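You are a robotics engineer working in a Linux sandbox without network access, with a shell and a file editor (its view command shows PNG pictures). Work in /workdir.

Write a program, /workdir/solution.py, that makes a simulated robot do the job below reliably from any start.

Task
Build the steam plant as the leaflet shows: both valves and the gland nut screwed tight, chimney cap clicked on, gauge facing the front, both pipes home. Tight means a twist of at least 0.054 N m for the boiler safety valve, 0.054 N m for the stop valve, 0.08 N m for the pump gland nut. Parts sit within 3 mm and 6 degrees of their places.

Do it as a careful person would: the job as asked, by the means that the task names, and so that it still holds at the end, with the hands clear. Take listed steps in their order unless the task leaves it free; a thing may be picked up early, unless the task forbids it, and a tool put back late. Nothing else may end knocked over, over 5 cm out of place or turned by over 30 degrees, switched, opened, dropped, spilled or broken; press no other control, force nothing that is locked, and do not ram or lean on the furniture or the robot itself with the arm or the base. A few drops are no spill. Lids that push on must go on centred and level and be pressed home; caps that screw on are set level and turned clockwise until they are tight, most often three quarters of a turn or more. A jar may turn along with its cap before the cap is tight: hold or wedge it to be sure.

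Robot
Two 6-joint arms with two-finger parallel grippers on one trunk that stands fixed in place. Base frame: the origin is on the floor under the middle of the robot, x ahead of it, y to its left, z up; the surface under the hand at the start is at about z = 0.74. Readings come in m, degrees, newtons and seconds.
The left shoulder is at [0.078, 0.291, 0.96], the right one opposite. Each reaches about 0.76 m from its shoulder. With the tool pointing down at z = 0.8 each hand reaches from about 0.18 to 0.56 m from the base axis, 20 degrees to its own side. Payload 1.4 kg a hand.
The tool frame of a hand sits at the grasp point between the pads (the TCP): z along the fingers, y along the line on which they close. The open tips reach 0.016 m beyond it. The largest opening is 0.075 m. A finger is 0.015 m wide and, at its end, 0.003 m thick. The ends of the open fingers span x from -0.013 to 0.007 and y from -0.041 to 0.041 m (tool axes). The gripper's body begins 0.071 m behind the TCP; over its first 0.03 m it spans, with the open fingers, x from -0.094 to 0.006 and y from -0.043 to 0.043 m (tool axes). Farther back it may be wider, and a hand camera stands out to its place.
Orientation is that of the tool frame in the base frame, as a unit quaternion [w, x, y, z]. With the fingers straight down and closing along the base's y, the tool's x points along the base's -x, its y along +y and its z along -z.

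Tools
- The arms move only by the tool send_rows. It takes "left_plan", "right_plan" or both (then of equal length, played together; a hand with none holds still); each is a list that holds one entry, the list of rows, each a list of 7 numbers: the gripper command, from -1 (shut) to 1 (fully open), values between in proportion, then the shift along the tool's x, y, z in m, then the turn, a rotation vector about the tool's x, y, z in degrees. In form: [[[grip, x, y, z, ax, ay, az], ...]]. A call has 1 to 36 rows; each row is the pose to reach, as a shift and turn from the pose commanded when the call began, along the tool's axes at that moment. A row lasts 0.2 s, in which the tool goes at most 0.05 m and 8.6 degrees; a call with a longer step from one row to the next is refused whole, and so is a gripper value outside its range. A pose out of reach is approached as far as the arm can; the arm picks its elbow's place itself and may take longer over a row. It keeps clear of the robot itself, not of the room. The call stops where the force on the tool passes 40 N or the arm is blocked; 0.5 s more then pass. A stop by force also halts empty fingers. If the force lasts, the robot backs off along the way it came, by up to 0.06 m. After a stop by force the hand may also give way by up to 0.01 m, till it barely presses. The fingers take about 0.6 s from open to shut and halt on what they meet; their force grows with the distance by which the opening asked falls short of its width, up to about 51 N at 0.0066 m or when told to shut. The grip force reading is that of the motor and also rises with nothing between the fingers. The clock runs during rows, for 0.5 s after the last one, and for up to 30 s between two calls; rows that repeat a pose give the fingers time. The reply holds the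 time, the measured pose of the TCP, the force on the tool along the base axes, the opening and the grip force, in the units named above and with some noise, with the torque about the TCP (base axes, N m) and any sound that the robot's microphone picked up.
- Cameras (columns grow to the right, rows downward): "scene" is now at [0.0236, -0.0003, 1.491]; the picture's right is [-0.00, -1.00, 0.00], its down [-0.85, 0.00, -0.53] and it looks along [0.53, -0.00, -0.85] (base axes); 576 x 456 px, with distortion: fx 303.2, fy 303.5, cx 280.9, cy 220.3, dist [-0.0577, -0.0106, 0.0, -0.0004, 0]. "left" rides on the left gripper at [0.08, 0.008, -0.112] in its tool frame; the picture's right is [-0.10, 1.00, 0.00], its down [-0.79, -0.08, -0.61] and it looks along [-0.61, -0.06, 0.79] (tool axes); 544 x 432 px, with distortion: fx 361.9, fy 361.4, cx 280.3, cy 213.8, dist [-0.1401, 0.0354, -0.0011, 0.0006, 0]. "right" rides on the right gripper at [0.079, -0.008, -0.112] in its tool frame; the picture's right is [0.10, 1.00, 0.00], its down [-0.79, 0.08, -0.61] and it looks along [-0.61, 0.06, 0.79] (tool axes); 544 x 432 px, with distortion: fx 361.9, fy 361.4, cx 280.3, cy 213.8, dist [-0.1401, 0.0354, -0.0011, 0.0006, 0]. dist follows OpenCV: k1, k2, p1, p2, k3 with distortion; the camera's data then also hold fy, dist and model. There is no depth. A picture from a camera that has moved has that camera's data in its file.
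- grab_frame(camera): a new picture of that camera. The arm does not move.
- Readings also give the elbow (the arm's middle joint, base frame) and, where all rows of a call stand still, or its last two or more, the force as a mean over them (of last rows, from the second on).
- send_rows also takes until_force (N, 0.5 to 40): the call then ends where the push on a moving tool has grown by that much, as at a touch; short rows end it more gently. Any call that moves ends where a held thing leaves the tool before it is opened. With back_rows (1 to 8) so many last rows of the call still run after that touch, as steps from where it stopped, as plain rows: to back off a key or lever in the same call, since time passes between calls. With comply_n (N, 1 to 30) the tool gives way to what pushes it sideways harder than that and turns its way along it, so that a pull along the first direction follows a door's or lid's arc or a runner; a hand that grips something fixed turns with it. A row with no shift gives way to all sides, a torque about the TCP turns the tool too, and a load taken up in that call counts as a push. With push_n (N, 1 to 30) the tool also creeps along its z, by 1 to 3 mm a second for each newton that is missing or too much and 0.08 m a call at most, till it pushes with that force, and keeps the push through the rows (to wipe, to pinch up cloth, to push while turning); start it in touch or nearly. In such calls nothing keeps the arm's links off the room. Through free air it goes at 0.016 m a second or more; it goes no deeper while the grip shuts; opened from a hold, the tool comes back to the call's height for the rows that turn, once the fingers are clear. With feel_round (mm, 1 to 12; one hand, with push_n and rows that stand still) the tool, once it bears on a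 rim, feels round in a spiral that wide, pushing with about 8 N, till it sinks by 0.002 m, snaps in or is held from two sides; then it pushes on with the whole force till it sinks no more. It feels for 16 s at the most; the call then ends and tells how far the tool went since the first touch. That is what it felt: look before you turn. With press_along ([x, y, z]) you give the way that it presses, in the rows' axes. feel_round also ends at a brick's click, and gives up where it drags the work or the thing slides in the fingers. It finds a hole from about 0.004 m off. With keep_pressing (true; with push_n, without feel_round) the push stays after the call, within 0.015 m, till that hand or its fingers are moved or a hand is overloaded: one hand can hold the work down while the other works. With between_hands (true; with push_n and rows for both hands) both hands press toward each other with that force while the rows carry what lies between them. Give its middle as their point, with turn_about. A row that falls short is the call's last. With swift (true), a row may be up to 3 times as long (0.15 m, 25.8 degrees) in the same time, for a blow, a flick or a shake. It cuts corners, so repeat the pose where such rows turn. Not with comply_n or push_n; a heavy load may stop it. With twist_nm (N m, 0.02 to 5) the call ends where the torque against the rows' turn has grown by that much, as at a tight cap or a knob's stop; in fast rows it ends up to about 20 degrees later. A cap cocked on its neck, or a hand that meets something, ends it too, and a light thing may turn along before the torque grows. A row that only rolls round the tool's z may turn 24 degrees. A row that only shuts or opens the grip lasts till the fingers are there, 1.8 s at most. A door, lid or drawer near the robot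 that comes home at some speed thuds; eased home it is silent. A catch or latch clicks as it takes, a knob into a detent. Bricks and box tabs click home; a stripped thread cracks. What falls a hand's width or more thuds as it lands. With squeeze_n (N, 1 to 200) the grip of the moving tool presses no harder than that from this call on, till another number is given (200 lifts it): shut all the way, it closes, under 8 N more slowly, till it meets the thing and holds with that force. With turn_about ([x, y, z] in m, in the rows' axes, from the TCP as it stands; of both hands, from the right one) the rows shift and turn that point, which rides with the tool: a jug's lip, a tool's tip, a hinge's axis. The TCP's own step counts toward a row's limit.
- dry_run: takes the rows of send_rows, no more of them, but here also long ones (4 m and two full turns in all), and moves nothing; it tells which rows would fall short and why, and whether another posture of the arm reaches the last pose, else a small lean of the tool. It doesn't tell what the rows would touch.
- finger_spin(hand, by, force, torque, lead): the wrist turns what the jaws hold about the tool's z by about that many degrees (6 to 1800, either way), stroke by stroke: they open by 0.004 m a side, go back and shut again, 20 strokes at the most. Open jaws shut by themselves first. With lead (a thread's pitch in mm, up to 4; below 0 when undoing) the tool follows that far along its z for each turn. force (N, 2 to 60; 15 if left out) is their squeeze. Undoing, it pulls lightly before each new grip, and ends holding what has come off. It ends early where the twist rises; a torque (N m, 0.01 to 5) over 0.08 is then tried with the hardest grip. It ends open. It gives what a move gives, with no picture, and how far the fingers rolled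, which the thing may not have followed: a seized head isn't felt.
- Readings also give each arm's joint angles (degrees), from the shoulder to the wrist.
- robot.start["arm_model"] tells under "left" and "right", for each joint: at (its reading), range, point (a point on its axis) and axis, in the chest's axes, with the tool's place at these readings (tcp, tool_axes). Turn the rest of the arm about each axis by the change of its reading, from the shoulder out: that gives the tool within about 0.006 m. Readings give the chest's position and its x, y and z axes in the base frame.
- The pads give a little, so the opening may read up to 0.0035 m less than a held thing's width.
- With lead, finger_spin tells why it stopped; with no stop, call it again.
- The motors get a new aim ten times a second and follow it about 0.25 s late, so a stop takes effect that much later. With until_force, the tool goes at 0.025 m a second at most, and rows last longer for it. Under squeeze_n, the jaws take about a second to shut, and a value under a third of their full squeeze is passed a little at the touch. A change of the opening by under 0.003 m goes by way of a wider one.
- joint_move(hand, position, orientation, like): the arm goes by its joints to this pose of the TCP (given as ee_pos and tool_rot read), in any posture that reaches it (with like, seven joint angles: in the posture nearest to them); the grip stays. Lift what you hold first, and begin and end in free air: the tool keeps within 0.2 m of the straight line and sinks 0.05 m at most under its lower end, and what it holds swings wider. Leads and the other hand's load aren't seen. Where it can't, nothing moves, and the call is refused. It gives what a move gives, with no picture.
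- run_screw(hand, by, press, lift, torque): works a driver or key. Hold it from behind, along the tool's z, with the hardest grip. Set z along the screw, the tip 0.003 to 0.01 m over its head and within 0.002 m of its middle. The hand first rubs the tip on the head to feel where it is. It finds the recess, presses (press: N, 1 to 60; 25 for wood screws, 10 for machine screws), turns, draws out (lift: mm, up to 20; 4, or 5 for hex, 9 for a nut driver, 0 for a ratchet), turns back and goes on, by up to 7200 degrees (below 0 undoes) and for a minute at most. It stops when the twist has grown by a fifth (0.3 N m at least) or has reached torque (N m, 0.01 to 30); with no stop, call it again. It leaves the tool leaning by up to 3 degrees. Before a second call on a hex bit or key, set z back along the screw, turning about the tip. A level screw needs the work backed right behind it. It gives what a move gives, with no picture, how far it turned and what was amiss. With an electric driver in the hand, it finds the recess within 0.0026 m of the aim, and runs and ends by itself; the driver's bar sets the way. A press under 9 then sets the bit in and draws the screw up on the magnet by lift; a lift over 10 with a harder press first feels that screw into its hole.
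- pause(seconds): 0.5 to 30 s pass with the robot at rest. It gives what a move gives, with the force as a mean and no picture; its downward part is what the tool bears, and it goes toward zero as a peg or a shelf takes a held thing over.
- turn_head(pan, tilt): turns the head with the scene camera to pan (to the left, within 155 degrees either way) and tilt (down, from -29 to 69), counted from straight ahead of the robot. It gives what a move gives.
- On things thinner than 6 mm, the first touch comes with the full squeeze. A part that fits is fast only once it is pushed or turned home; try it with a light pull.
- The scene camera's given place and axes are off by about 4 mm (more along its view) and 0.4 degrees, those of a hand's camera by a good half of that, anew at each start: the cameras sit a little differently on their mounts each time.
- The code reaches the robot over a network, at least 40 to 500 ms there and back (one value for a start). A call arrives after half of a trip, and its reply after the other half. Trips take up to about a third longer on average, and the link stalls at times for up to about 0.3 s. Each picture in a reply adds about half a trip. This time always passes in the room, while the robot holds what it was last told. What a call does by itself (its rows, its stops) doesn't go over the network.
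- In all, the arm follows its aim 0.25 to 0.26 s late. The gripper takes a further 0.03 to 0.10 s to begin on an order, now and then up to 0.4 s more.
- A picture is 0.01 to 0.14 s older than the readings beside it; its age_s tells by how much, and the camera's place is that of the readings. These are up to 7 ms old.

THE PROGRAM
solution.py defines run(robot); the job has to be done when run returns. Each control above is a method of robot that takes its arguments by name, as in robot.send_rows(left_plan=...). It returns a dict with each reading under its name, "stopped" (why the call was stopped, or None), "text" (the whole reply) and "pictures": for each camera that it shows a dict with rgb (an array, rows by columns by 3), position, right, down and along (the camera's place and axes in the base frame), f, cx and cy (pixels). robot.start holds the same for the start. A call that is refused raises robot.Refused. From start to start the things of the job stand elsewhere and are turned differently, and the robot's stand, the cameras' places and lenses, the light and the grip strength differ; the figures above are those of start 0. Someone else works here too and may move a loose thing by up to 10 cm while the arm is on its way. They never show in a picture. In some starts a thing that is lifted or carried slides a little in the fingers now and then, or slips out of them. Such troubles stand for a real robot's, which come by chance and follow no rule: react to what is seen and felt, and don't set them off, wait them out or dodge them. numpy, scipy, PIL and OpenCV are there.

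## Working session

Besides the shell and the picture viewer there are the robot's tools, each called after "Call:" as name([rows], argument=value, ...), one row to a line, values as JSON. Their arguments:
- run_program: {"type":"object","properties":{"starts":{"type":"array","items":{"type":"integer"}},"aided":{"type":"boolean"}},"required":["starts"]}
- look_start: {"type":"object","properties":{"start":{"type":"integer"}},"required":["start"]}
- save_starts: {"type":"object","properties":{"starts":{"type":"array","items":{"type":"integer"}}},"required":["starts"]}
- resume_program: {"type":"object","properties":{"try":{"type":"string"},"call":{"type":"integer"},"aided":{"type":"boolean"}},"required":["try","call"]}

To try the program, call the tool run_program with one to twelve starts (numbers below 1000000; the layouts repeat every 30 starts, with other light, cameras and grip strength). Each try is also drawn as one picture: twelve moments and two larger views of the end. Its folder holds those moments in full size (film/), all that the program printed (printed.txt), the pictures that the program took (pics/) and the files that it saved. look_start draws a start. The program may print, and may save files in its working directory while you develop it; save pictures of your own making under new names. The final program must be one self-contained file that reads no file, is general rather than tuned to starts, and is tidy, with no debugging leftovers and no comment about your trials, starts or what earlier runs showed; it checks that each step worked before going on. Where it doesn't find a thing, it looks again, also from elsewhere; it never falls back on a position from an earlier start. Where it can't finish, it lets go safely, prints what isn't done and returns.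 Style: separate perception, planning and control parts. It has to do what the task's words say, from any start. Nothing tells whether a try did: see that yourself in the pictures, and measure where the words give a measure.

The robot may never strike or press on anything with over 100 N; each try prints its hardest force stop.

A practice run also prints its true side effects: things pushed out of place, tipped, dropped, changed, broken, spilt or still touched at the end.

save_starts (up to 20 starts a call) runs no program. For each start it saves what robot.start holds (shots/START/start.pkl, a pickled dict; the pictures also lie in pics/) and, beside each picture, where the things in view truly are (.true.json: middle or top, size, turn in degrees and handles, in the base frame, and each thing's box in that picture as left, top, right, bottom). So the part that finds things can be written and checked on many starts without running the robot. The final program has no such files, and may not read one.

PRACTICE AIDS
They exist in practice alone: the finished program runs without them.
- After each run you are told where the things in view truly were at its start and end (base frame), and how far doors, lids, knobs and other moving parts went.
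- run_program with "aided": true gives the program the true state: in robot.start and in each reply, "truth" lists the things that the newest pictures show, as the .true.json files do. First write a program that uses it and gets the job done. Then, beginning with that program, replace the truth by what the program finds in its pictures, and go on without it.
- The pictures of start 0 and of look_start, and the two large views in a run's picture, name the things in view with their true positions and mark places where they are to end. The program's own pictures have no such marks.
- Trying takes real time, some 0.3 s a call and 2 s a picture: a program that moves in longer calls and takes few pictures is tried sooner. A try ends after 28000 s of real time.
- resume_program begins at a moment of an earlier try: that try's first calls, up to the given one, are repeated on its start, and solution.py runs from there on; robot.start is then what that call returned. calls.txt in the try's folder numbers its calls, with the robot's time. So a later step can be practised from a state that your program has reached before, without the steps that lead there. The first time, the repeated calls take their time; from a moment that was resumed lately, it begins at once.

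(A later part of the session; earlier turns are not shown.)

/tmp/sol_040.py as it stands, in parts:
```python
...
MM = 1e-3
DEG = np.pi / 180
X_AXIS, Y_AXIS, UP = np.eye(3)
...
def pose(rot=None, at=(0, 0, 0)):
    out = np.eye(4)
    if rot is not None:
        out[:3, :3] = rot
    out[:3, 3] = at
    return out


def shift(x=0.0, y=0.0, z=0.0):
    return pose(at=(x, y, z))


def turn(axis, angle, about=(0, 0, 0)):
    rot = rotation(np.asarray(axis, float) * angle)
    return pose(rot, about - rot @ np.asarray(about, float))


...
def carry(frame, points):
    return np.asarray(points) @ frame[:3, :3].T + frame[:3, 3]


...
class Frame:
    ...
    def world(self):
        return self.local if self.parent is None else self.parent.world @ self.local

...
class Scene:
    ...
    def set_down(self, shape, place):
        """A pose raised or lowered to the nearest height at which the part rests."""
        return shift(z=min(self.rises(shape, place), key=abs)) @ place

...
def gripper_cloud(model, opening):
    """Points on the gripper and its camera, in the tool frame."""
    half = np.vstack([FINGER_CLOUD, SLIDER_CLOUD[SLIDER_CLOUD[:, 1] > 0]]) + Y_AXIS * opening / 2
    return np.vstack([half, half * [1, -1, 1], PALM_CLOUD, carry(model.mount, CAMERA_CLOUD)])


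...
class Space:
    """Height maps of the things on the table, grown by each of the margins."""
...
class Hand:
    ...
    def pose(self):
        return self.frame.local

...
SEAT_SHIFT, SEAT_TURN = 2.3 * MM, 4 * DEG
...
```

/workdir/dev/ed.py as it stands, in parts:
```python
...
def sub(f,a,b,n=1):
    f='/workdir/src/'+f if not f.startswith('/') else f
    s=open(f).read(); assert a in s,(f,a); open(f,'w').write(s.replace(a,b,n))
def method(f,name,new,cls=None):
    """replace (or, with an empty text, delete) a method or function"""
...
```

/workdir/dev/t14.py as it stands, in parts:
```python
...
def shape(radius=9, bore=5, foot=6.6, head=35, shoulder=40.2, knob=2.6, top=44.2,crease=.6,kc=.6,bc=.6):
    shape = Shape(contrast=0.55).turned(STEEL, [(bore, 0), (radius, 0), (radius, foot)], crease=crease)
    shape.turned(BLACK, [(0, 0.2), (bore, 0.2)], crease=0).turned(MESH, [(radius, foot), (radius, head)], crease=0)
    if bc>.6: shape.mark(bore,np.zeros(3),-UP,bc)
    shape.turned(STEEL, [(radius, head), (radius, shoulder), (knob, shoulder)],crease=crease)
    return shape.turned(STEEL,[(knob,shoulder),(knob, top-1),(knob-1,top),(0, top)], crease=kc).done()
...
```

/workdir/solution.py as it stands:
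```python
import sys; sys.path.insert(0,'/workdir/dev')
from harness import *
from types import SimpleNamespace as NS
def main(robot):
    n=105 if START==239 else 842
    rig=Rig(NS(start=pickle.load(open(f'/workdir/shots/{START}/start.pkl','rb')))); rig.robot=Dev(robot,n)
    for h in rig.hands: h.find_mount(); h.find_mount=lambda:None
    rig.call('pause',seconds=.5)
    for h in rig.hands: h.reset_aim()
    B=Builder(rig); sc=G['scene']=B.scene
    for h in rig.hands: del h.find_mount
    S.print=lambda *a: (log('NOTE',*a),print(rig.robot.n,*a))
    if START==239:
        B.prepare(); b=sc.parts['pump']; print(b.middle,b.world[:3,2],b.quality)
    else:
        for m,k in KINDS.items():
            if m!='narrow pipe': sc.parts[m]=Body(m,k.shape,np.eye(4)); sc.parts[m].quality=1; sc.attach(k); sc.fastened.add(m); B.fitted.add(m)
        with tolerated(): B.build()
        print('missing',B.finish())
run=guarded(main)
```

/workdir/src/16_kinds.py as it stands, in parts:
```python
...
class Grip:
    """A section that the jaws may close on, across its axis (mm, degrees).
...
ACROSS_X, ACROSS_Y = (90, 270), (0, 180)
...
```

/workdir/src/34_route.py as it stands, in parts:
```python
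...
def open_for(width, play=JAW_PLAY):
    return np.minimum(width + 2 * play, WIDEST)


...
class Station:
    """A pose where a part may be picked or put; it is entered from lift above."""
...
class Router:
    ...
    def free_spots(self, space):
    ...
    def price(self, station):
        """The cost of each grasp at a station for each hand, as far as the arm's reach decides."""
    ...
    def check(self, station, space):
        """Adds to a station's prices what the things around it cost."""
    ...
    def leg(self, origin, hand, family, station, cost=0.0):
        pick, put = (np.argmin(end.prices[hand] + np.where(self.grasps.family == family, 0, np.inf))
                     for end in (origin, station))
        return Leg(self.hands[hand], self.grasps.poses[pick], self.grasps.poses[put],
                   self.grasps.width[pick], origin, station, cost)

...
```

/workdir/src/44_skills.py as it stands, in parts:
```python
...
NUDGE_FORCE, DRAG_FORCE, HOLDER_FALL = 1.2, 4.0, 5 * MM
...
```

```bash
cd /workdir && ls && ls src dev && cp /tmp/sol_040.py solution.py && diff -r /tmp/src_040 src | head -500
```

```text
__pycache__
dev
pics
runs
shots
solution.py
src
start0
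dev:
S.py
__pycache__
build.py
calib.py
calib2.py
calib3.py
calib4.py
cover.py
crops.py
det.py
detall.sh
dl.py
drops.py
e1.py
e2.py
e3.py
e4.py
e5.py
ed.py
fing.pkl
fing.py
fing2.py
fing3.py
g225.py
gaps.py
harness.py
inject.txt
kin.py
label.py
leads.py
lg.sh
lq.sh
lying.json
lying.py
mc.py
mc2.py
mkscenes.py
offline.py
p239.py
p239b.py
p239c.py
p246.py
p246b.py
pb.sh
pic.py
plot.py
py
r1.py
r2.py
raw.py
rec.py
reg.py
reg2.py
replay.py
resurvey.py
routes.py
row.py
seats.py
show.py
stack.py
steps.py
steps2.py
stretch.py
strokes.py
stub.txt
t1.py
t10.py
t11.py
t12.py
t13.py
t14.py
t15.py
t16.py
t17.py
t18.py
t19.py
t2.py
t3.py
t4.py
t5.py
t6.py
t7.py
t7b.py
t8.py
t9.py
t94.py
t98.py
t_find.py
tab.py
top.py
tq.py
tune.py
views.py
viz.py
why.py

src:
00_geometry.py
10_shape.py
12_parts.py
14_hand_shape.py
16_kinds.py
20_fit.py
24_colour.py
26_scene.py
28_search.py
30_arm.py
32_space.py
34_route.py
36_sight.py
40_hand.py
42_pilot.py
44_skills.py
50_job.py
diff -r /tmp/src_040/16_kinds.py src/16_kinds.py
102a103
>           Grip((0, 0, 48), 51, 3, (70, 110, 250, 290), cost=3.0),
diff -r /tmp/src_040/34_route.py src/34_route.py
11a12
> DRAG_LENGTHS = np.array([12, 18, 25, 35, 50, 70]) * MM
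106,110c107,112
< def plan_nudge(space, hands, places):
<     """The hand, and its tool's poses, that best take the shut fingertips through places; or None."""
<     rots = [tool_rotation(spin * DEG, pitch * DEG) for spin in SPINS for pitch in range(-30, 31, 10)]
<     tools = np.array([[pose(rot, place - rot @ FINGERTIPS) for rot in rots] for place in places])
<     costs = np.array([sum(posture_cost(hand.model, hand.model.solve(row), row) / len(places)
---
> def plan_drag(space, hands, start, end):
>     """The hand, and its tool's poses, that best take the shut fingertips to a place, on to another and up; or None."""
>     rots = [tool_rotation(spin * DEG, pitch * DEG) for spin in SPINS for pitch in range(-50, 51, 10)]
>     tools = np.array([[pose(rot, place - rot @ (FINGERTIPS + back * UP)) for rot in rots]
>                       for place, back in ((start, 0.05), (start, 0), (end, 0), (end + 0.05 * UP, 0))])
>     costs = np.array([sum(posture_cost(hand.model, hand.model.solve(row), row) / len(tools)
237a240,243
>         return self.pickup(body, body.world, space)
> 
>     def pickup(self, body, place, space):
>         """The station where a part would be picked; where room is short, the jaws open less."""
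239c245
<             station = Station(body.world, self.scene.lift_for(body), cost=2.0 * (play < JAW_PLAY), play=play)
---
>             station = Station(place, self.scene.lift_for(body), cost=2.0 * (play < JAW_PLAY), play=play)
277c283,285
<         """The transfer that lays a held part on the board just as it is held, or None."""
---
>         """The transfer that lays a held part on the board just as it is held, or None.
> 
>         If the gripper would touch down first, the part is let go from a little higher."""
280c288,292
<         stations = [Station(self.scene.set_down(body.shape, shift(*spot) @ turn(UP, yaw) @ centred), cost=cost)
---
>         hand = origin.prices.min(1).argmin()
>         gripper = carry(body.parent.world, gripper_cloud(self.hands[hand].model, open_for(self.grasps.width[-1])))
>         fall = max(carry(body.world, body.shape.hull)[:, 2].min() - gripper[:, 2].min() + 1.5 * MM, 0)
>         stations = [Station(shift(z=fall) @ self.scene.set_down(body.shape, shift(*spot) @ turn(UP, yaw) @ centred),
>                             cost=cost)
287c299
<                 return self.leg(origin, best.prices.min(1).argmin(), self.grasps.family[-1], best)
---
>                 return self.leg(origin, hand, self.grasps.family[-1], best)
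289a302,318
> 
>     def way_out(self, body):
>         """The shift along the ground that best lets the jaws get at a low part, if they cannot now; or None."""
>         scene, shape, space = self.scene, body.shape, Space(self.scene, [body])
>         is_low = abs(body.world[2, 2]) < 0.8 or shape.high[2] < 30 * MM
>         if (body.parent or not is_low or scene.near_seat(body) or scene.holder_of(shape, body.world)
>                 or scene.is_perched(shape, body.world) or np.isfinite(self.origin(body, space).prices.min())):
>             return None
>         options = [(np.inf, None)]
>         for length, yaw in itertools.product(DRAG_LENGTHS, np.arange(0, 360, 30) * DEG):
>             step = length * rotation(UP * yaw)[:, 0]
>             places = np.array([shift(*(share * step)) @ body.world for share in np.linspace(0, 1, 5)])
>             margin, height = space.measure(places, thinned(shape.skin, 4 * MM))
>             is_inward = scene.off_table(body.middle + step) < max(scene.off_table(body.middle), -RIM_GAP)
>             if is_inward and margin.min() >= min(margin[0], 2 * MM) and height.min() > height[0] - 2 * MM:
>                 options.append((self.pickup(body, places[-1], space).prices.min() + 40 * length, step))
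>         return min(options, key=lambda option: option[0])[1]
diff -r /tmp/src_040/44_skills.py src/44_skills.py
8c8
< NUDGE_FORCE = 1.2
---
> NUDGE_FORCE, DRAG_FORCE, HOLDER_FALL = 1.2, 4.0, 5 * MM
25,31c25,28
< def nudge(watcher, kind):
<     """Rights a part that hangs askew in its well: the shut fingertips bear on its head and draw it to the middle."""
<     pilot, scene = watcher.pilot, watcher.scene
<     body = scene.parts[kind.name]
<     head, home = (carry(place, UP * kind.shape.high[2]) for place in (body.world, scene.seat_of(kind)))
<     middle = np.r_[(home + 0.2 * (home - head))[:2], head[2]]
<     plan = plan_nudge(Space(scene, [body]), pilot.rig.hands, [head + 0.05 * UP, head, middle, middle + 0.05 * UP])
---
> def drag(watcher, body, start, end, force):
>     """The shut fingertips bear on a part and draw it along from one place to another."""
>     pilot = watcher.pilot
>     plan = plan_drag(Space(watcher.scene, [body]), pilot.rig.hands, start, end)
33,34c30,31
<         raise Lost(f"there is no way to right the {kind.name}")
<     hand, (above, touching, drawn, clear) = plan
---
>         raise Lost(f"there is no way to get the fingertips onto the {body.name}")
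>     hand, (near, touching, drawn, clear) = plan
36,37c33,35
<     pilot.go(hand, hand.model.solve(above), 0)
<     watcher.look(hand)
---
>     pilot.go(hand, hand.model.solve(shift(z=8 * MM) @ near), 0)
>     if not watcher.look(hand, body).is_placed:
>         raise Lost(f"the {body.name} is not seen from the hand")
41,42c39
<         hand.bear(np.array([touching] * 3 + [*straight(touching, drawn, 1.5 * MM), drawn, drawn]),
<                   NUDGE_FORCE, FINGERTIPS)
---
>         hand.bear(np.array([touching] * 3 + [*straight(touching, drawn, 1.5 * MM), drawn, drawn]), force, FINGERTIPS)
44a42,48
> 
> 
> def nudge(watcher, kind):
>     """Rights a part that hangs askew in its well, by drawing its head to the middle."""
>     body = watcher.scene.parts[kind.name]
>     head, home = (carry(place, UP * kind.shape.high[2]) for place in (body.world, watcher.scene.seat_of(kind)))
>     drag(watcher, body, head, np.r_[(home + 0.2 * (home - head))[:2], head[2]], NUDGE_FORCE)
47a52,58
> def draw_out(watcher, body, step):
>     """Slides a part along the ground, bearing on it over its middle."""
>     points = carry(body.world, body.shape.skin)
>     top = points[np.argmax(points[:, 2] - 3 * np.linalg.norm((points - points.mean(0))[:, :2], axis=1))]
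>     drag(watcher, body, top, top + step + 3 * MM * unit(step), DRAG_FORCE)
> 
> 
303c314
<         """Works the part down into its station: till it clicks, is home, or rests on its thread."""
---
>         """Works the part down till it clicks, is home or rests on its thread; in a holder it may drop the last bit."""
305a317
>         leniency, most = (0.4 * MM, SEAT_SHIFT) if self.station.final else (2 * MM, HOLDER_FALL)
322c334
<             allowed = min(allowed + 0.4 * MM * pressing, SEAT_SHIFT)
---
>             allowed = min(allowed + leniency * pressing, most)
diff -r /tmp/src_040/50_job.py src/50_job.py
6c6
< MOST_LEGS, MOST_DEAD_ENDS, MOST_REPAIRS = 20, 3, 6
---
> MOST_LEGS, MOST_DEAD_ENDS, MOST_REPAIRS = 20, 4, 6
64a65,72
>     def set_free(self, kind):
>         """Drags a part to where the jaws get at it, if that is what stops them; it must then be found again."""
>         body = self.scene.parts[kind.name]
>         step = self.router(kind).way_out(body) if body.quality > FAIR_SIGHT else None
>         if step is not None:
>             draw_out(self.watcher, body, step)
>             raise Lost(f"the {kind.name} had to be dragged free")
> 
72a81,82
>         if not (early or late):
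>             self.set_free(kind)
85a96
>             self.set_free(kind)
```

```bash
cd /workdir && cat dev/ed.py && cat dev/e2.py && cat dev/e3.py && cat dev/build.py
```

```text
import re
def sub(f,a,b,n=1):
    f='/workdir/src/'+f if not f.startswith('/') else f
    s=open(f).read(); assert a in s,(f,a); open(f,'w').write(s.replace(a,b,n))
def method(f,name,new,cls=None):
    """replace (or, with an empty text, delete) a method or function"""
    f='/workdir/src/'+f; s=open(f).read(); k=s.index('class '+cls) if cls else 0
    m=re.compile(r'^( *)def %s\('%name,re.M).search(s,k); ind=len(m.group(1)); i=m.start()
    if s[:i].rstrip('\n').split('\n')[-1].strip().startswith('@'): i=s.rindex('\n',0,i-1)+1
    e=re.compile(r'\n\n+(?= {0,%d}\S)'%ind).search(s,m.end()); j=e.start() if e else len(s.rstrip('\n'))
    new=new.strip('\n')
    s=s[:i]+new+s[j:] if new else s[:i].rstrip('\n')+s[j:]
    open(f,'w').write(s)
from ed import *
# holder
sub('44_skills.py','''            allowed = min(allowed + 0.4 * MM * pressing, SEAT_SHIFT)
''','''            allowed = min(allowed + leniency * pressing, most)
''')
sub('44_skills.py','''np.zeros(3), 1.3 * MM
        for attempt in range(9):''','''np.zeros(3), 1.3 * MM
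        leniency, most = (0.4 * MM, SEAT_SHIFT) if self.station.final else (2 * MM, HOLDER_FALL)
        for attempt in range(9):''')
sub('44_skills.py','NUDGE_FORCE = 1.2\n','NUDGE_FORCE, DRAG_FORCE, HOLDER_FALL = 1.2, 4.0, 5 * MM\n')
sub('44_skills.py','''        """Works the part down into its station: till it clicks, is home, or rests on its thread."""''',
'''        """Works the part down till it clicks, is home or rests on its thread; in a holder it may drop the last bit."""''')
# drag
method('44_skills.py','nudge','''
def drag(watcher, body, start, end, force):
    """The shut fingertips bear on a part and draw it along from one place to another."""
    pilot = watcher.pilot
    plan = plan_drag(Space(watcher.scene, [body]), pilot.rig.hands, [start + 0.05 * UP, start, end, end + 0.05 * UP])
    if plan is None:
        raise Lost(f"there is no way to get the fingertips onto the {body.name}")
    hand, (above, touching, drawn, clear) = plan
    pilot.make_room(hand, plan[1])
    pilot.go(hand, hand.model.solve(above), 0)
    watcher.look(hand)
    try:
        hand.move(shift(z=8 * MM) @ touching)
        hand.settle(shift(z=5 * MM) @ touching, MM, FINGERTIPS)
        hand.bear(np.array([touching] * 3 + [*straight(touching, drawn, 1.5 * MM), drawn, drawn]), force, FINGERTIPS)
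    finally:
        hand.head_for(clear)


def nudge(watcher, kind):
    """Rights a part that hangs askew in its well, by drawing its head to the middle."""
    body = watcher.scene.parts[kind.name]
    head, home = (carry(place, UP * kind.shape.high[2]) for place in (body.world, watcher.scene.seat_of(kind)))
    drag(watcher, body, head, np.r_[(home + 0.2 * (home - head))[:2], head[2]], NUDGE_FORCE)
    watcher.confirm(kind, [])


def draw_out(watcher, body, step):
    """Slides a part along the ground, by its highest point near its middle."""
    points = carry(body.world, body.shape.skin)
    top = points[np.argmax(points[:, 2] - 0.6 * np.linalg.norm((points - points.mean(0))[:, :2], axis=1))]
    drag(watcher, body, top, top + step + 3 * MM * unit(step), DRAG_FORCE)
''')
sub('34_route.py','def plan_nudge(','def plan_drag(')
method('34_route.py','way_down','''
    def way_down(self, body):
        """The transfer that lays a held part on the board just as it is held, or None.

        If the gripper would touch down first, the part is let go from a little higher."""
        space, rot = Space(self.scene, [body]), body.world[:3, :3]
        origin, centred = self.origin(body, space), pose(rot, -rot @ body.shape.middle)
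        hand = origin.prices.min(1).argmin()
        gripper = carry(body.parent.world, gripper_cloud(self.hands[hand].model, open_for(self.grasps.width[-1])))
        fall = max(carry(body.world, body.shape.hull)[:, 2].min() - gripper[:, 2].min() + 1.5 * MM, 0)
        stations = [Station(shift(z=fall) @ self.scene.set_down(body.shape, shift(*spot) @ turn(UP, yaw) @ centred),
                            cost=cost)
                    for spot, cost in self.free_spots(space) for yaw in np.arange(0, 360, 45) * DEG]
        for station in stations:
            self.price(station)
            station.prices += origin.prices
        while stations and np.isfinite((best := min(stations, key=lambda s: s.prices.min())).prices.min()):
            if best.checked:
                return self.leg(origin, hand, self.grasps.family[-1], best)
            self.check(best, space)
        return None

    def way_out(self, body):
        """The shift along the ground that best lets the jaws get at a low part, if they cannot now; or None."""
        scene, shape, space = self.scene, body.shape, Space(self.scene, [body])
        is_low = abs(body.world[2, 2]) < 0.8 or shape.high[2] < 30 * MM
        if (body.parent or not is_low or scene.near_seat(body) or scene.holder_of(shape, body.world)
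                or scene.is_perched(shape, body.world) or np.isfinite(self.origin(body, space).prices.min())):
            return None
        options = [(np.inf, None)]
        for length, yaw in itertools.product(DRAG_LENGTHS, np.arange(0, 360, 30) * DEG):
            step = length * rotation(UP * yaw)[:, 0]
            places = np.array([shift(*(share * step)) @ body.world for share in np.linspace(0, 1, 5)])
            margin, height = space.measure(places, thinned(shape.skin, 4 * MM))
            is_inward = scene.off_table(body.middle + step) < max(scene.off_table(body.middle), -RIM_GAP)
            if is_inward and margin.min() >= min(margin[0], 2 * MM) and height.min() > height[0] - 2 * MM:
                station = Station(places[-1])
                self.price(station)
                self.check(station, space)
                options.append((station.prices.min() + 40 * length, step))
        return min(options, key=lambda option: option[0])[1]
''')
sub('34_route.py','RIM_GAP = 100 * MM\n','RIM_GAP = 100 * MM\nDRAG_LENGTHS = np.array([12, 20, 30, 45, 65]) * MM\n')
sub('50_job.py','MOST_REPAIRS = 20, 3, 6','MOST_REPAIRS = 20, 4, 6')
sub('50_job.py','''    def early_leg(self, kind, barred):''','''    def set_free(self, kind):
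        """Drags a part to where the jaws get at it, if that is what stops them; it must then be found again."""
        body = self.scene.parts[kind.name]
        step = self.router(kind).way_out(body) if body.quality > FAIR_SIGHT else None
        if step is not None:
            draw_out(self.watcher, body, step)
            raise Lost(f"the {kind.name} had to be dragged free")

    def early_leg(self, kind, barred):''')
sub('50_job.py','''        early = self.router(kind, barred).first_leg(body, future)
''','''        early = self.router(kind, barred).first_leg(body, future)
        if not (early or late):
            self.set_free(kind)
''')
sub('50_job.py','''        if leg is None:
            raise Lost(''','''        if leg is None:
            self.set_free(kind)
            raise Lost(''')
from ed import *
sub('16_kinds.py','''Grip((0, 0, 54), 18.8, 5, ACROSS_Y),
''','''Grip((0, 0, 54), 18.8, 5, ACROSS_Y),
          Grip((0, 0, 48), 51, 3, (70, 110, 250, 290), cost=3.0),
''')
sub('34_route.py','''        for play in [self.kind.play * MM] if self.scene.near_seat(body) else [JAW_PLAY, 0.6 * JAW_PLAY]:
            station = Station(body.world, self.scene.lift_for(body), cost=2.0 * (play < JAW_PLAY), play=play)
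''','''        return self.pickup(body, body.world, space)

    def pickup(self, body, place, space):
        """The station where a part would be picked; where room is short, the jaws open less."""
        for play in [self.kind.play * MM] if self.scene.near_seat(body) else [JAW_PLAY, 0.6 * JAW_PLAY]:
            station = Station(place, self.scene.lift_for(body), cost=2.0 * (play < JAW_PLAY), play=play)
''')
sub('34_route.py','''                station = Station(places[-1])
                self.price(station)
                self.check(station, space)
                options.append((station.prices.min() + 40 * length, step))
''','''                options.append((self.pickup(body, places[-1], space).prices.min() + 40 * length, step))
''')
sub('34_route.py','[12, 20, 30, 45, 65]','[12, 18, 25, 35, 50, 70]')
import glob,sys
def source(skip=()):
    return '\n'.join(open(f).read().rstrip('\n')+'\n' for f in sorted(glob.glob('/workdir/src/*.py')))
if __name__=='__main__':
    open('/workdir/dev/S.py','w').write(source())
    if len(sys.argv)>1: open('/workdir/solution.py','w').write(source())
```

```bash
cd /workdir && rm -rf /tmp/src_045 && cp -r src /tmp/src_045 && cp /tmp/src_040/*.py src/ && cat > dev/e6.py <<'EOF'
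from ed import *
sub('44_skills.py','''            allowed = min(allowed + 0.4 * MM * pressing, SEAT_SHIFT)
''','''            allowed = min(allowed + leniency * pressing, most)
''')
sub('44_skills.py','''np.zeros(3), 1.3 * MM
        for attempt in range(9):''','''np.zeros(3), 1.3 * MM
        leniency, most = (0.4 * MM, SEAT_SHIFT) if self.station.final else (2 * MM, HOLDER_FALL)
        for attempt in range(9):''')
sub('44_skills.py','NUDGE_FORCE = 1.2\n','NUDGE_FORCE, HOLDER_FALL = 1.2, 5 * MM\n')
sub('44_skills.py','''        """Works the part down into its station: till it clicks, is home, or rests on its thread."""''',
'''        """Works the part down till it clicks, is home or rests on its thread; in a holder it may drop the last bit."""''')
method('34_route.py','way_down','''
    def way_down(self, body):
        """The transfer that lays a held part on the board just as it is held, or None.

        If the gripper would touch down first, the part is let go from a little higher."""
        space, rot = Space(self.scene, [body]), body.world[:3, :3]
        origin, centred = self.origin(body, space), pose(rot, -rot @ body.shape.middle)
        hand = origin.prices.min(1).argmin()
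        gripper = carry(body.parent.world, gripper_cloud(self.hands[hand].model, open_for(self.grasps.width[-1])))
        fall = max(carry(body.world, body.shape.hull)[:, 2].min() - gripper[:, 2].min() + 1.5 * MM, 0)
        stations = [Station(shift(z=fall) @ self.scene.set_down(body.shape, shift(*spot) @ turn(UP, yaw) @ centred),
                            cost=cost)
                    for spot, cost in self.free_spots(space) for yaw in np.arange(0, 360, 45) * DEG]
        for station in stations:
            self.price(station)
            station.prices += origin.prices
        while stations and np.isfinite((best := min(stations, key=lambda s: s.prices.min())).prices.min()):
            if best.checked:
                return self.leg(origin, hand, self.grasps.family[-1], best)
            self.check(best, space)
        return None
''')
sub('16_kinds.py','''Grip((0, 0, 54), 18.8, 5, ACROSS_Y),
''','''Grip((0, 0, 54), 18.8, 5, ACROSS_Y),
          Grip((0, 0, 48), 51, 3, (70, 110, 250, 290), cost=3.0),
''')
EOF
cd dev && python3 e6.py && cd .. && python3 dev/build.py x && python3 -m py_compile solution.py && awk 'length>120' solution.py | wc -l && wc -l solution.py && diff /tmp/sol_040.py solution.py
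```

```text
0
3614 solution.py
653a654
>           Grip((0, 0, 48), 51, 3, (70, 110, 250, 290), cost=3.0),
2325c2326,2328
<         """The transfer that lays a held part on the board just as it is held, or None."""
---
>         """The transfer that lays a held part on the board just as it is held, or None.
> 
>         If the gripper would touch down first, the part is let go from a little higher."""
2328c2331,2335
<         stations = [Station(self.scene.set_down(body.shape, shift(*spot) @ turn(UP, yaw) @ centred), cost=cost)
---
>         hand = origin.prices.min(1).argmin()
>         gripper = carry(body.parent.world, gripper_cloud(self.hands[hand].model, open_for(self.grasps.width[-1])))
>         fall = max(carry(body.world, body.shape.hull)[:, 2].min() - gripper[:, 2].min() + 1.5 * MM, 0)
>         stations = [Station(shift(z=fall) @ self.scene.set_down(body.shape, shift(*spot) @ turn(UP, yaw) @ centred),
>                             cost=cost)
2335c2342
<                 return self.leg(origin, best.prices.min(1).argmin(), self.grasps.family[-1], best)
---
>                 return self.leg(origin, hand, self.grasps.family[-1], best)
3044c3051
< NUDGE_FORCE = 1.2
---
> NUDGE_FORCE, HOLDER_FALL = 1.2, 5 * MM
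3339c3346
<         """Works the part down into its station: till it clicks, is home, or rests on its thread."""
---
>         """Works the part down till it clicks, is home or rests on its thread; in a holder it may drop the last bit."""
3341a3349
>         leniency, most = (0.4 * MM, SEAT_SHIFT) if self.station.final else (2 * MM, HOLDER_FALL)
3358c3366
<             allowed = min(allowed + 0.4 * MM * pressing, SEAT_SHIFT)
---
>             allowed = min(allowed + leniency * pressing, most)
```

```bash
cd /workdir && cat src/44_skills.py
```

```text
# =============================================================================
# Control: picking, placing and fastening
# =============================================================================

STIR_ROWS, STIR_RADIUS, STIR_SWING, STIR_FORCE = 20, 1.5 * MM, 3.5 * DEG, 2.5
SLIDE_FORCE, SLIDE_STEP, LONG_ENTRY = 1.2, 8 * MM, 15 * MM
NUDGE_FORCE, HOLDER_FALL = 1.2, 5 * MM
STROKE_TURNS = np.arange(96, -97, -8) * DEG
SCREW_GAP, GAP_DOUBT, THREAD_LEAD = 0.8 * MM, 0.6 * MM, MM / (2 * np.pi)
SAFE_SLIP, OVERTURN = 5 * MM, 500 * DEG
RUNNING_SQUEEZE, TIGHT_SQUEEZE, IDLE_TWIST = 14, 28, 0.05


def stirred(poses, point, radius, swing):
    """The poses with a circling and a swinging about the upright through a point laid over them."""
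    rows = np.arange(len(poses))
    fade = np.minimum(rows[::-1] / 3, 1)
    circle = radius * fade * np.exp(2j * np.pi * rows / 9)
    yaws = swing * fade * np.sin(np.pi * rows / 2)
    return np.array([shift(step.real, step.imag) @ turn(UP, yaw, carry(tool, point)) @ tool
                     for step, yaw, tool in zip(circle, yaws, poses)])


def nudge(watcher, kind):
    """Rights a part that hangs askew in its well: the shut fingertips bear on its head and draw it to the middle."""
    pilot, scene = watcher.pilot, watcher.scene
    body = scene.parts[kind.name]
    head, home = (carry(place, UP * kind.shape.high[2]) for place in (body.world, scene.seat_of(kind)))
    middle = np.r_[(home + 0.2 * (home - head))[:2], head[2]]
    plan = plan_nudge(Space(scene, [body]), pilot.rig.hands, [head + 0.05 * UP, head, middle, middle + 0.05 * UP])
    if plan is None:
        raise Lost(f"there is no way to right the {kind.name}")
    hand, (above, touching, drawn, clear) = plan
    pilot.make_room(hand, plan[1])
    pilot.go(hand, hand.model.solve(above), 0)
    watcher.look(hand)
    try:
        hand.move(shift(z=8 * MM) @ touching)
        hand.settle(shift(z=5 * MM) @ touching, MM, FINGERTIPS)
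        hand.bear(np.array([touching] * 3 + [*straight(touching, drawn, 1.5 * MM), drawn, drawn]),
                  NUDGE_FORCE, FINGERTIPS)
    finally:
        hand.head_for(clear)
    watcher.confirm(kind, [])


class Transfer:
    """Carries out one leg of a part's route."""

    def __init__(self, watcher, kind, leg):
        self.watcher, self.pilot, self.scene = watcher, watcher.pilot, watcher.scene
        self.kind, self.leg, self.hand, self.station = kind, leg, leg.hand, leg.station
        self.body = self.scene.parts[kind.name]
        self.entry = self.station.entry
        self.rim = kind.rim if self.station.final else self.entry
        self.thread, self.shy = np.array([kind.thread, kind.shy]) * MM * self.station.final
        self.observer, self.is_at, self.is_in, self.has_touched = None, None, False, False
        self.attempted = self.body.world @ leg.pick

    def run(self):
        captive = self.scene.is_captive(self.body)
        if captive:
            self.resume()
        else:
            if not self.hand.load:
                self.pick()
            self.bring()
        self.has_touched = self.station.final
        self.insert() if self.entry else self.press(1.0)
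        self.is_in = True
        if self.thread:
            self.screw(captive)
        if self.shy:
            self.hand.move(self.goal(self.shy))
            self.hand.settle(self.goal(self.shy), MM, self.foot)
        if self.station.final:
            self.scene.fastened.add(self.kind.name)
        self.release()
        if self.station.final:
            self.confirm()

    def abandon(self, lost):
        """Takes the hand out after a mishap: up with its load, or else open and back."""
        hand = self.hand
        if hand.load and not (lost or self.is_in):
            rise = self.rim + HOVER - self.offset[2]
            if rise > 3 * MM and np.hypot(*self.offset[:2]) < 30 * MM:
                hand.head_for(shift(z=rise) @ hand.pose)
        elif hand.load or self.is_at:
            self.release()

    # Where things are

    def respin(self, place, like):
        return spun_like(place, like) if self.kind.symmetry == ROUND else place

    @property
    def target(self):
        place = self.station.place
        return self.scene.seat_like(self.kind, place) if self.station.final else place

    def goal(self, height=0.0):
        """The tool's pose that holds the part at a height over its station."""
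        return shift(z=height) @ self.target @ inverse(self.body.local)

    def swung(self, angle, height):
        """The tool's pose in the planned grasp, swung about the part's axis."""
        return shift(z=height) @ self.target @ turn(UP, angle) @ self.leg.put

    @property
    def foot(self):
        return self.body.local[:3, 3]

    @property
    def offset(self):
        """How high the part is over its station, and how far aside where it enters."""
        miss = (self.body.world - self.target)[:3]
        return miss[:, 3] + max(self.entry - miss[2, 3], 0) * miss[:, 2] * [1, 1, 0]

    def is_sunk(self):
        depth, aside = self.entry - self.offset[2], np.hypot(*self.offset[:2])
        return ((4 * MM if self.entry > LONG_ENTRY else 2.2 * MM) < depth < self.entry + 3 * MM
                and aside < np.interp(depth, (7 * MM, 14 * MM), (4.5 * MM, 8 * MM)))

    def is_tighter(self, tool, planned, opening):
        """Whether the hand has markedly less room in a pose than in the one that was planned."""
        model, space = self.hand.model, Space(self.scene, [self.body])
        now, before = crowding(space, model, np.array([tool, planned]), gripper_cloud(model, opening))
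        return now > before + 1.5 and differ(tool, planned, 2 * MM, 2 * DEG)

    def measure(self, slack, earlier=()):
        """Finds out how the part lies in the jaws; deep in a well, only where the hand is."""
        self.hand.check_hold()
        if self.station.final and self.kind.well and self.offset[2] < self.kind.well * MM / 2:
            return [self.watcher.look(self.hand)]
        base = self.scene.base_of(self.kind) if self.station.final else None
        views = self.watcher.measure(self.hand, self.observer, base, slack if self.observer else slack / 2, earlier)
        self.body.local = self.respin(self.body.local, inverse(self.leg.put))
        if self.body.quality < 0.35 and not self.is_sunk():
            raise Unseen(f"the {self.body.name} is not seen in the hand")
        if not self.is_in and differ(self.leg.put, inverse(self.body.local), 6 * MM, 10 * DEG):
            self.attempted = None
            raise Trouble(f"the {self.body.name} has shifted in the jaws")
        return views

    # The steps

    def take_hold(self, grip, planned):
        """Closes the jaws on the part, which was planned to be at a pose, looking at it on the way."""
        hand, body = self.hand, self.body
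        opening = open_for(self.leg.width, self.leg.origin.play)

        def grasp(back=0.0):
            return self.respin(body.local, planned) @ grip @ shift(z=-back)

        def sight(is_near):
            self.watcher.sight(hand, body, is_near)
            seen = self.scene.rested(self.kind, self.respin(body.local, planned)) @ grip
            if differ(planned @ grip, seen, 9 * MM, 8 * DEG) or self.is_tighter(seen, planned @ grip, opening):
                self.attempted = None
                raise Trouble(f"the {body.name} lies otherwise than planned")

        start = stand_off(self.pilot.space(), hand, grasp(BACK_OFF), gripper_cloud(hand.model, opening))
        self.pilot.make_room(hand, np.array([start, grasp(), shift(z=self.leg.origin.lift) @ grasp()]))
        self.pilot.go(hand, hand.model.solve(start), opening)
        sight(False)
        self.is_at = self.leg.origin
        hand.move(grasp(BACK_OFF), 0.7)
        sight(True)
        del self.watcher.sights[body.name]
        hand.move(grasp(BACK_OFF - 10 * MM))
        hand.settle(grasp(BACK_OFF - 10 * MM), 2.5 * MM)
        hand.move(grasp(7 * MM))
        hand.move(grasp())
        hand.settle(grasp(), 1.2 * MM)
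        held = inverse(hand.pose) @ body.local
        hand.grip(0)
        if not hand.holds(self.leg.width):
            raise Lost(f"the jaws missed the {body.name}")
        body.local, body.parent = self.respin(held, inverse(self.leg.put)), hand.frame
        hand.load, hand.load_width, hand.lead_samples = body, self.leg.width, 0

    def pick(self):
        """Takes the part and lifts it: out of a holder or seat along its own axis."""
        way = self.body.local[:3, 2] if self.leg.origin.lift > LIFT and self.body.local[2, 2] > 0.85 else UP
        self.take_hold(self.leg.pick, self.body.local)
        self.scene.fastened.discard(self.kind.name)
        lifted = shift(*(way * self.leg.origin.lift)) @ self.hand.pose
        self.hand.head_for(lifted)
        if (lifted - self.hand.pose)[2, 3] > 5 * MM:
            self.hand.head_for(lifted)

    def resume(self):
        """Takes hold of a part that has caught on its seat, to go on fastening it."""
        self.attempted = self.station.place @ self.leg.put
        self.take_hold(self.leg.put, self.target)
        self.is_at, self.is_in = self.station, True
        self.post_observer()
        self.measure(2)

    def post(self, observer, eyes=()):
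        """Brings a hand to where it sees the part go in; with eyes, from another side than theirs."""
        hand, hover = self.hand, self.goal(self.rim + HOVER)
        tools = [hover, self.goal(), self.goal() @ shift(z=-0.09), self.goal(0.06) @ shift(z=-BACK_OFF)]
        if self.thread:
            tools += [self.swung(angle, 0) for angle in self.stroke_range()[::3]]
        path = hand.model.solve(np.array(tools))
        marks = carry(shift(z=self.rim + 3 * MM) @ self.target, thinned(self.kind.shape.skin, 8 * MM))
        hiding = self.scene.bodies([self.body]) + arm_bodies(hand.model, path[0], hand.opening)
        if eyes:
            return self.pilot.post(observer, marks, hiding, eyes=eyes)
        return self.pilot.post(observer, marks, hiding, path, eyes=[carry(hover, hand.model.mount[:3, 3])],
                               along=hover[:3, 1])

    def post_observer(self):
        """Has the other hand watch, or else keep out of the way."""
        other = self.pilot.rig.other(self.hand)
        self.observer = other if self.post(other) else None
        if not self.observer:
            self.pilot.park(other)

    def check_base(self, views):
        """Looks closer at the part that this one goes onto, if the pictures do not bear it out."""
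        base = self.scene.base_of(self.kind)
        outlines = [Outline(view, base, self.scene.bodies()) for view in views]
        if base in self.scene.seated and sum(map(len, outlines)) > 40 and edge_support(outlines) < LEAST_SIGHT:
            if not self.watcher.confirm(KINDS[base.name], views):
                self.attempted = None
                raise Trouble(f"the {base.name} has left its seat")
            self.post_observer()
            self.measure(1)

    def triangulate(self, views):
        """Measures with the observer's picture from a second side, if the hand's own does not show the foot."""
        foot, observer = self.body.world[:3, 3], self.observer
        if observer and len(views) > 1 and not views[0].contains(views[0].project(foot)):
            if self.post(observer, [views[1].world[:3, 3]]):
                second = self.watcher.look(observer)
                self.post_observer()
                self.measure(1, [second] * second.is_placed)

    def bring(self):
        """Carries the part to above its station, with the other hand watching."""
        self.attempted = self.station.place @ self.leg.put
        self.body.local = self.respin(self.body.local, inverse(self.leg.put))
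        self.post_observer()
        self.hand.check_hold()
        if self.pilot.go(self.hand, self.hand.model.solve(self.goal(self.rim + HOVER))) or not self.observer:
            self.post_observer()
        self.is_at = self.station
        views = self.measure(2)
        if self.station.final:
            self.check_base(views)
        if self.entry:
            self.triangulate(views)
        if self.is_tighter(self.goal(), self.swung(0, 0), open_for(self.leg.width, self.station.play)):
            self.attempted = None
            raise Trouble(f"the {self.body.name} is held otherwise than planned")

    def touch_down(self):
        hand, entry = self.hand, self.entry
        if self.offset[2] < entry + 2 * MM:
            hand.head_for(shift(z=entry + 6 * MM - self.offset[2]) @ hand.pose)
        if self.offset[2] > self.rim + 9 * MM > entry + 9 * MM:
            hand.move(self.goal(self.rim + 3 * MM))
        hand.move(self.goal(entry + 7 * MM))
        hand.move(self.goal(entry + 3 * MM))
        hand.settle(self.goal(entry + 2.5 * MM), 1.5 * MM, self.foot, tries=2)
        hand.bear(np.array([self.goal(entry - 1.5 * MM)] * 3), 1.0, self.foot)

    def stir(self, centre):
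        """Rubs the part about on the rim of its station, so that it may find its way in."""
        poses = [shift(*centre) @ self.goal(min(self.offset[2], self.entry))] * STIR_ROWS
        self.hand.bear(stirred(poses, self.foot, STIR_RADIUS, STIR_SWING),
                       np.minimum(np.arange(STIR_ROWS) / 8, 1) * STIR_FORCE, self.foot, 0.5 * (self.entry > LONG_ENTRY))

    def slide(self):
        """Lowers the part through a long bore, a step at a time. Returns whether it followed."""
        while self.offset[2] > LONG_ENTRY:
            top = self.offset[2]
            poses = [self.goal(height) for height in np.linspace(top - 2 * MM, top - SLIDE_STEP, 5)]
            self.hand.bear(stirred(poses, self.foot, MM, 0), SLIDE_FORCE / 2, self.foot, 1.0)
            if self.offset[2] > top - 0.4 * SLIDE_STEP:
                return False
        return True

    def press(self, force):
        """Slides the part down, presses it onto its station and eases off."""
        gentle, clicks = min(force, SLIDE_FORCE), self.pilot.rig.clicks
        heights = np.linspace(self.offset[2], self.shy, int(abs(self.offset[2] - self.shy) / (3 * MM)) + 3)
        poses = np.array([self.goal(height) for height in np.r_[heights, np.full(7, self.shy)]])
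        forces = np.r_[np.full(len(heights), gentle), np.linspace(gentle, force, 5), force, force]
        with contextlib.suppress(Blocked):
            self.hand.bear(stirred(poses, self.foot, MM, 1.5 * DEG) if self.entry else poses, forces, self.foot,
                           0.4 * (self.entry > LONG_ENTRY))
            if force > gentle:
                self.hand.bear(poses[-2:], [force / 2, gentle], self.foot)
        if self.kind.clicks and self.station.final and self.pilot.rig.clicks > clicks:
            self.scene.fastened.add(self.kind.name)

    def insert(self):
        """Works the part down till it clicks, is home or rests on its thread; in a holder it may drop the last bit."""
        kind, seating = self.kind, self.station.final and not self.shy
        force, centre, allowed = kind.press if seating else SLIDE_FORCE, np.zeros(3), 1.3 * MM
        leniency, most = (0.4 * MM, SEAT_SHIFT) if self.station.final else (2 * MM, HOLDER_FALL)
        for attempt in range(9):
            if not self.is_sunk():
                if attempt % 3 == 0 or np.hypot(*self.offset[:2]) > 4.5 * MM:
                    self.touch_down()
                    centre = np.zeros(3)
                self.stir(centre)
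            pressing = self.is_sunk() and not self.thread and self.slide()
            if pressing:
                self.press(force)
                if seating and kind.clicks and (self.scene.is_fast(kind) or force > 2 * kind.press):
                    return
                force += 0.4 * kind.press * (seating and kind.clicks)
            self.measure(0.4 if self.is_sunk() else 1)
            is_down = self.offset[2] < self.thread + self.shy + allowed and np.hypot(*self.offset[:2]) < 2.5 * MM
            if is_down and not (seating and kind.clicks):
                return
            allowed = min(allowed + leniency * pressing, most)
            centre = np.clip(centre - 0.7 * self.offset * [1, 1, 0], -4 * MM, 4 * MM)
        raise Trouble(f"the {self.body.name} does not go in")

    def stroke_range(self):
        """The turns about the part's axis, highest first, through which the hand can swing freely."""
        model, middle = self.hand.model, len(STROKE_TURNS) // 2
        tools = np.array([self.swung(angle, 0) for angle in STROKE_TURNS])
        room = self.pilot.space().room(tools, gripper_cloud(model, open_for(self.leg.width)))
        angles = model.solve(tools)
        free = (model.leeway(angles) > 4 * DEG) & (model.elbow_leeway(angles) > 0.7 * STEADY_ELBOW) & (room > 2 * MM)
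        free |= (STROKE_TURNS <= 0) & (STROKE_TURNS > -self.station.stroke)
        runs = np.cumsum(~free)
        return STROKE_TURNS[free & (runs == runs[middle])]

    def regrip(self, swing, start, gap, squeeze, look):
        """Opens the jaws, swings them back to the start of a stroke and shuts them on the part again."""
        hand = self.hand
        hand.relax()
        hand.grip(open_for(self.leg.width))
        angles = np.linspace(swing, start, int(abs(start - swing) / ROW_TURN) + 2)
        tools = np.array([self.swung(angle, gap) for angle in angles])
        hand.follow(hand.solve(tools), 1.0)
        if look:
            self.watcher.look(hand)
        if hand.settle(tools[-1], 1.2 * MM, tries=5) > 4 * MM:
            raise Trouble(f"the jaws do not get back to the {self.body.name}")
        hand.grip(0, squeeze)
        self.body.local = self.respin(inverse(hand.pose) @ shift(z=gap) @ self.target, inverse(self.leg.put))

    def stroke(self, length, gap, force):
        """Turns the part clockwise and follows it down its thread, by gap at the most."""
        axis = self.body.world[:3, 3]
        poses = [shift(z=-min(angle * THREAD_LEAD, gap)) @ turn(UP, -angle, axis) @ self.hand.pose
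                 for angle in np.linspace(0, length, int(length / ROW_TURN) + 2)[1:]]
        self.hand.bear(np.array(poses), force, self.foot)

    def screw(self, resumed):
        """Runs the part down in long strokes, then turns on in short ones till the jaws slip on it."""
        turns, short = self.stroke_range(), 2 * SAFE_SLIP / self.leg.width
        start, swing, needed = 0.0, None, IDLE_TWIST + 1.3 * self.kind.twist
        self.hand.grip(0, RUNNING_SQUEEZE)
        for attempt in range(3):
            gap, doubt = (min(self.offset[2], self.thread), GAP_DOUBT) if resumed else (self.thread, 0)
            twists = [0, 0, 0]
            while gap + doubt > -OVERTURN * THREAD_LEAD and np.median(twists[-3:]) < needed:
                length = np.clip((gap - doubt) / THREAD_LEAD, short, turns[0] - turns[-1])
                squeeze = RUNNING_SQUEEZE if length > short else TIGHT_SQUEEZE + 8 * attempt
                if swing is not None:
                    last, start = start, np.clip(length / 2, turns[-1] + length, turns[0])
                    self.regrip(swing, start, max(gap, 0), squeeze, abs(start - last) > 10 * DEG)
                length = min(length, start - turns[-1])
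                self.stroke(length, max(gap, 0), 1.5 * (swing is None))
                twists.append(self.hand.twist * (squeeze > RUNNING_SQUEEZE))
                gap, swing = gap - length * THREAD_LEAD, start - length
            self.hand.relax()
            self.measure(2)
            if self.offset[2] < SCREW_GAP and (np.median(twists[-3:]) > needed or attempt == 2):
                return
            resumed = True
        raise Trouble(f"the {self.body.name} does not screw down")

    def release(self):
        """Lets go and draws back: along the fingers, but straight up out of a well."""
        hand, body, play = self.hand, self.body, self.is_at.play if self.is_at else JAW_PLAY
        with contextlib.suppress(Trouble):
            hand.relax()
        self.scene.detach(body)
        if self.is_in and self.station.final and self.kind.is_fastener:
            body.local = shift(z=np.clip(self.offset[2], 0, self.thread)) @ self.target
        hand.load, opening = None, open_for(self.leg.width, play)
        hand.grip(opening)
        if hand.opening < opening - 0.8 * MM:
            hand.grip(hand.opening - MM)
        back, up = hand.pose @ shift(z=-BACK_OFF), shift(z=BACK_OFF) @ hand.pose
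        hand.head_for(up if play < JAW_PLAY or hand.reaches(up) > hand.reaches(back) else back)
        self.is_at = None
        hand.head_for(stand_off(Space(self.scene, [body]), hand, hand.pose, gripper_cloud(hand.model, opening)), 0.7)

    def confirm(self):
        watcher, kind = self.watcher, self.kind
        if not watcher.confirm(kind, [watcher.look(eye) for eye in (self.hand, self.observer) if eye]):
            raise (Trouble if self.body.quality > LEAST_SIGHT else Lost)(f"the {kind.name} is not on its seat")
```

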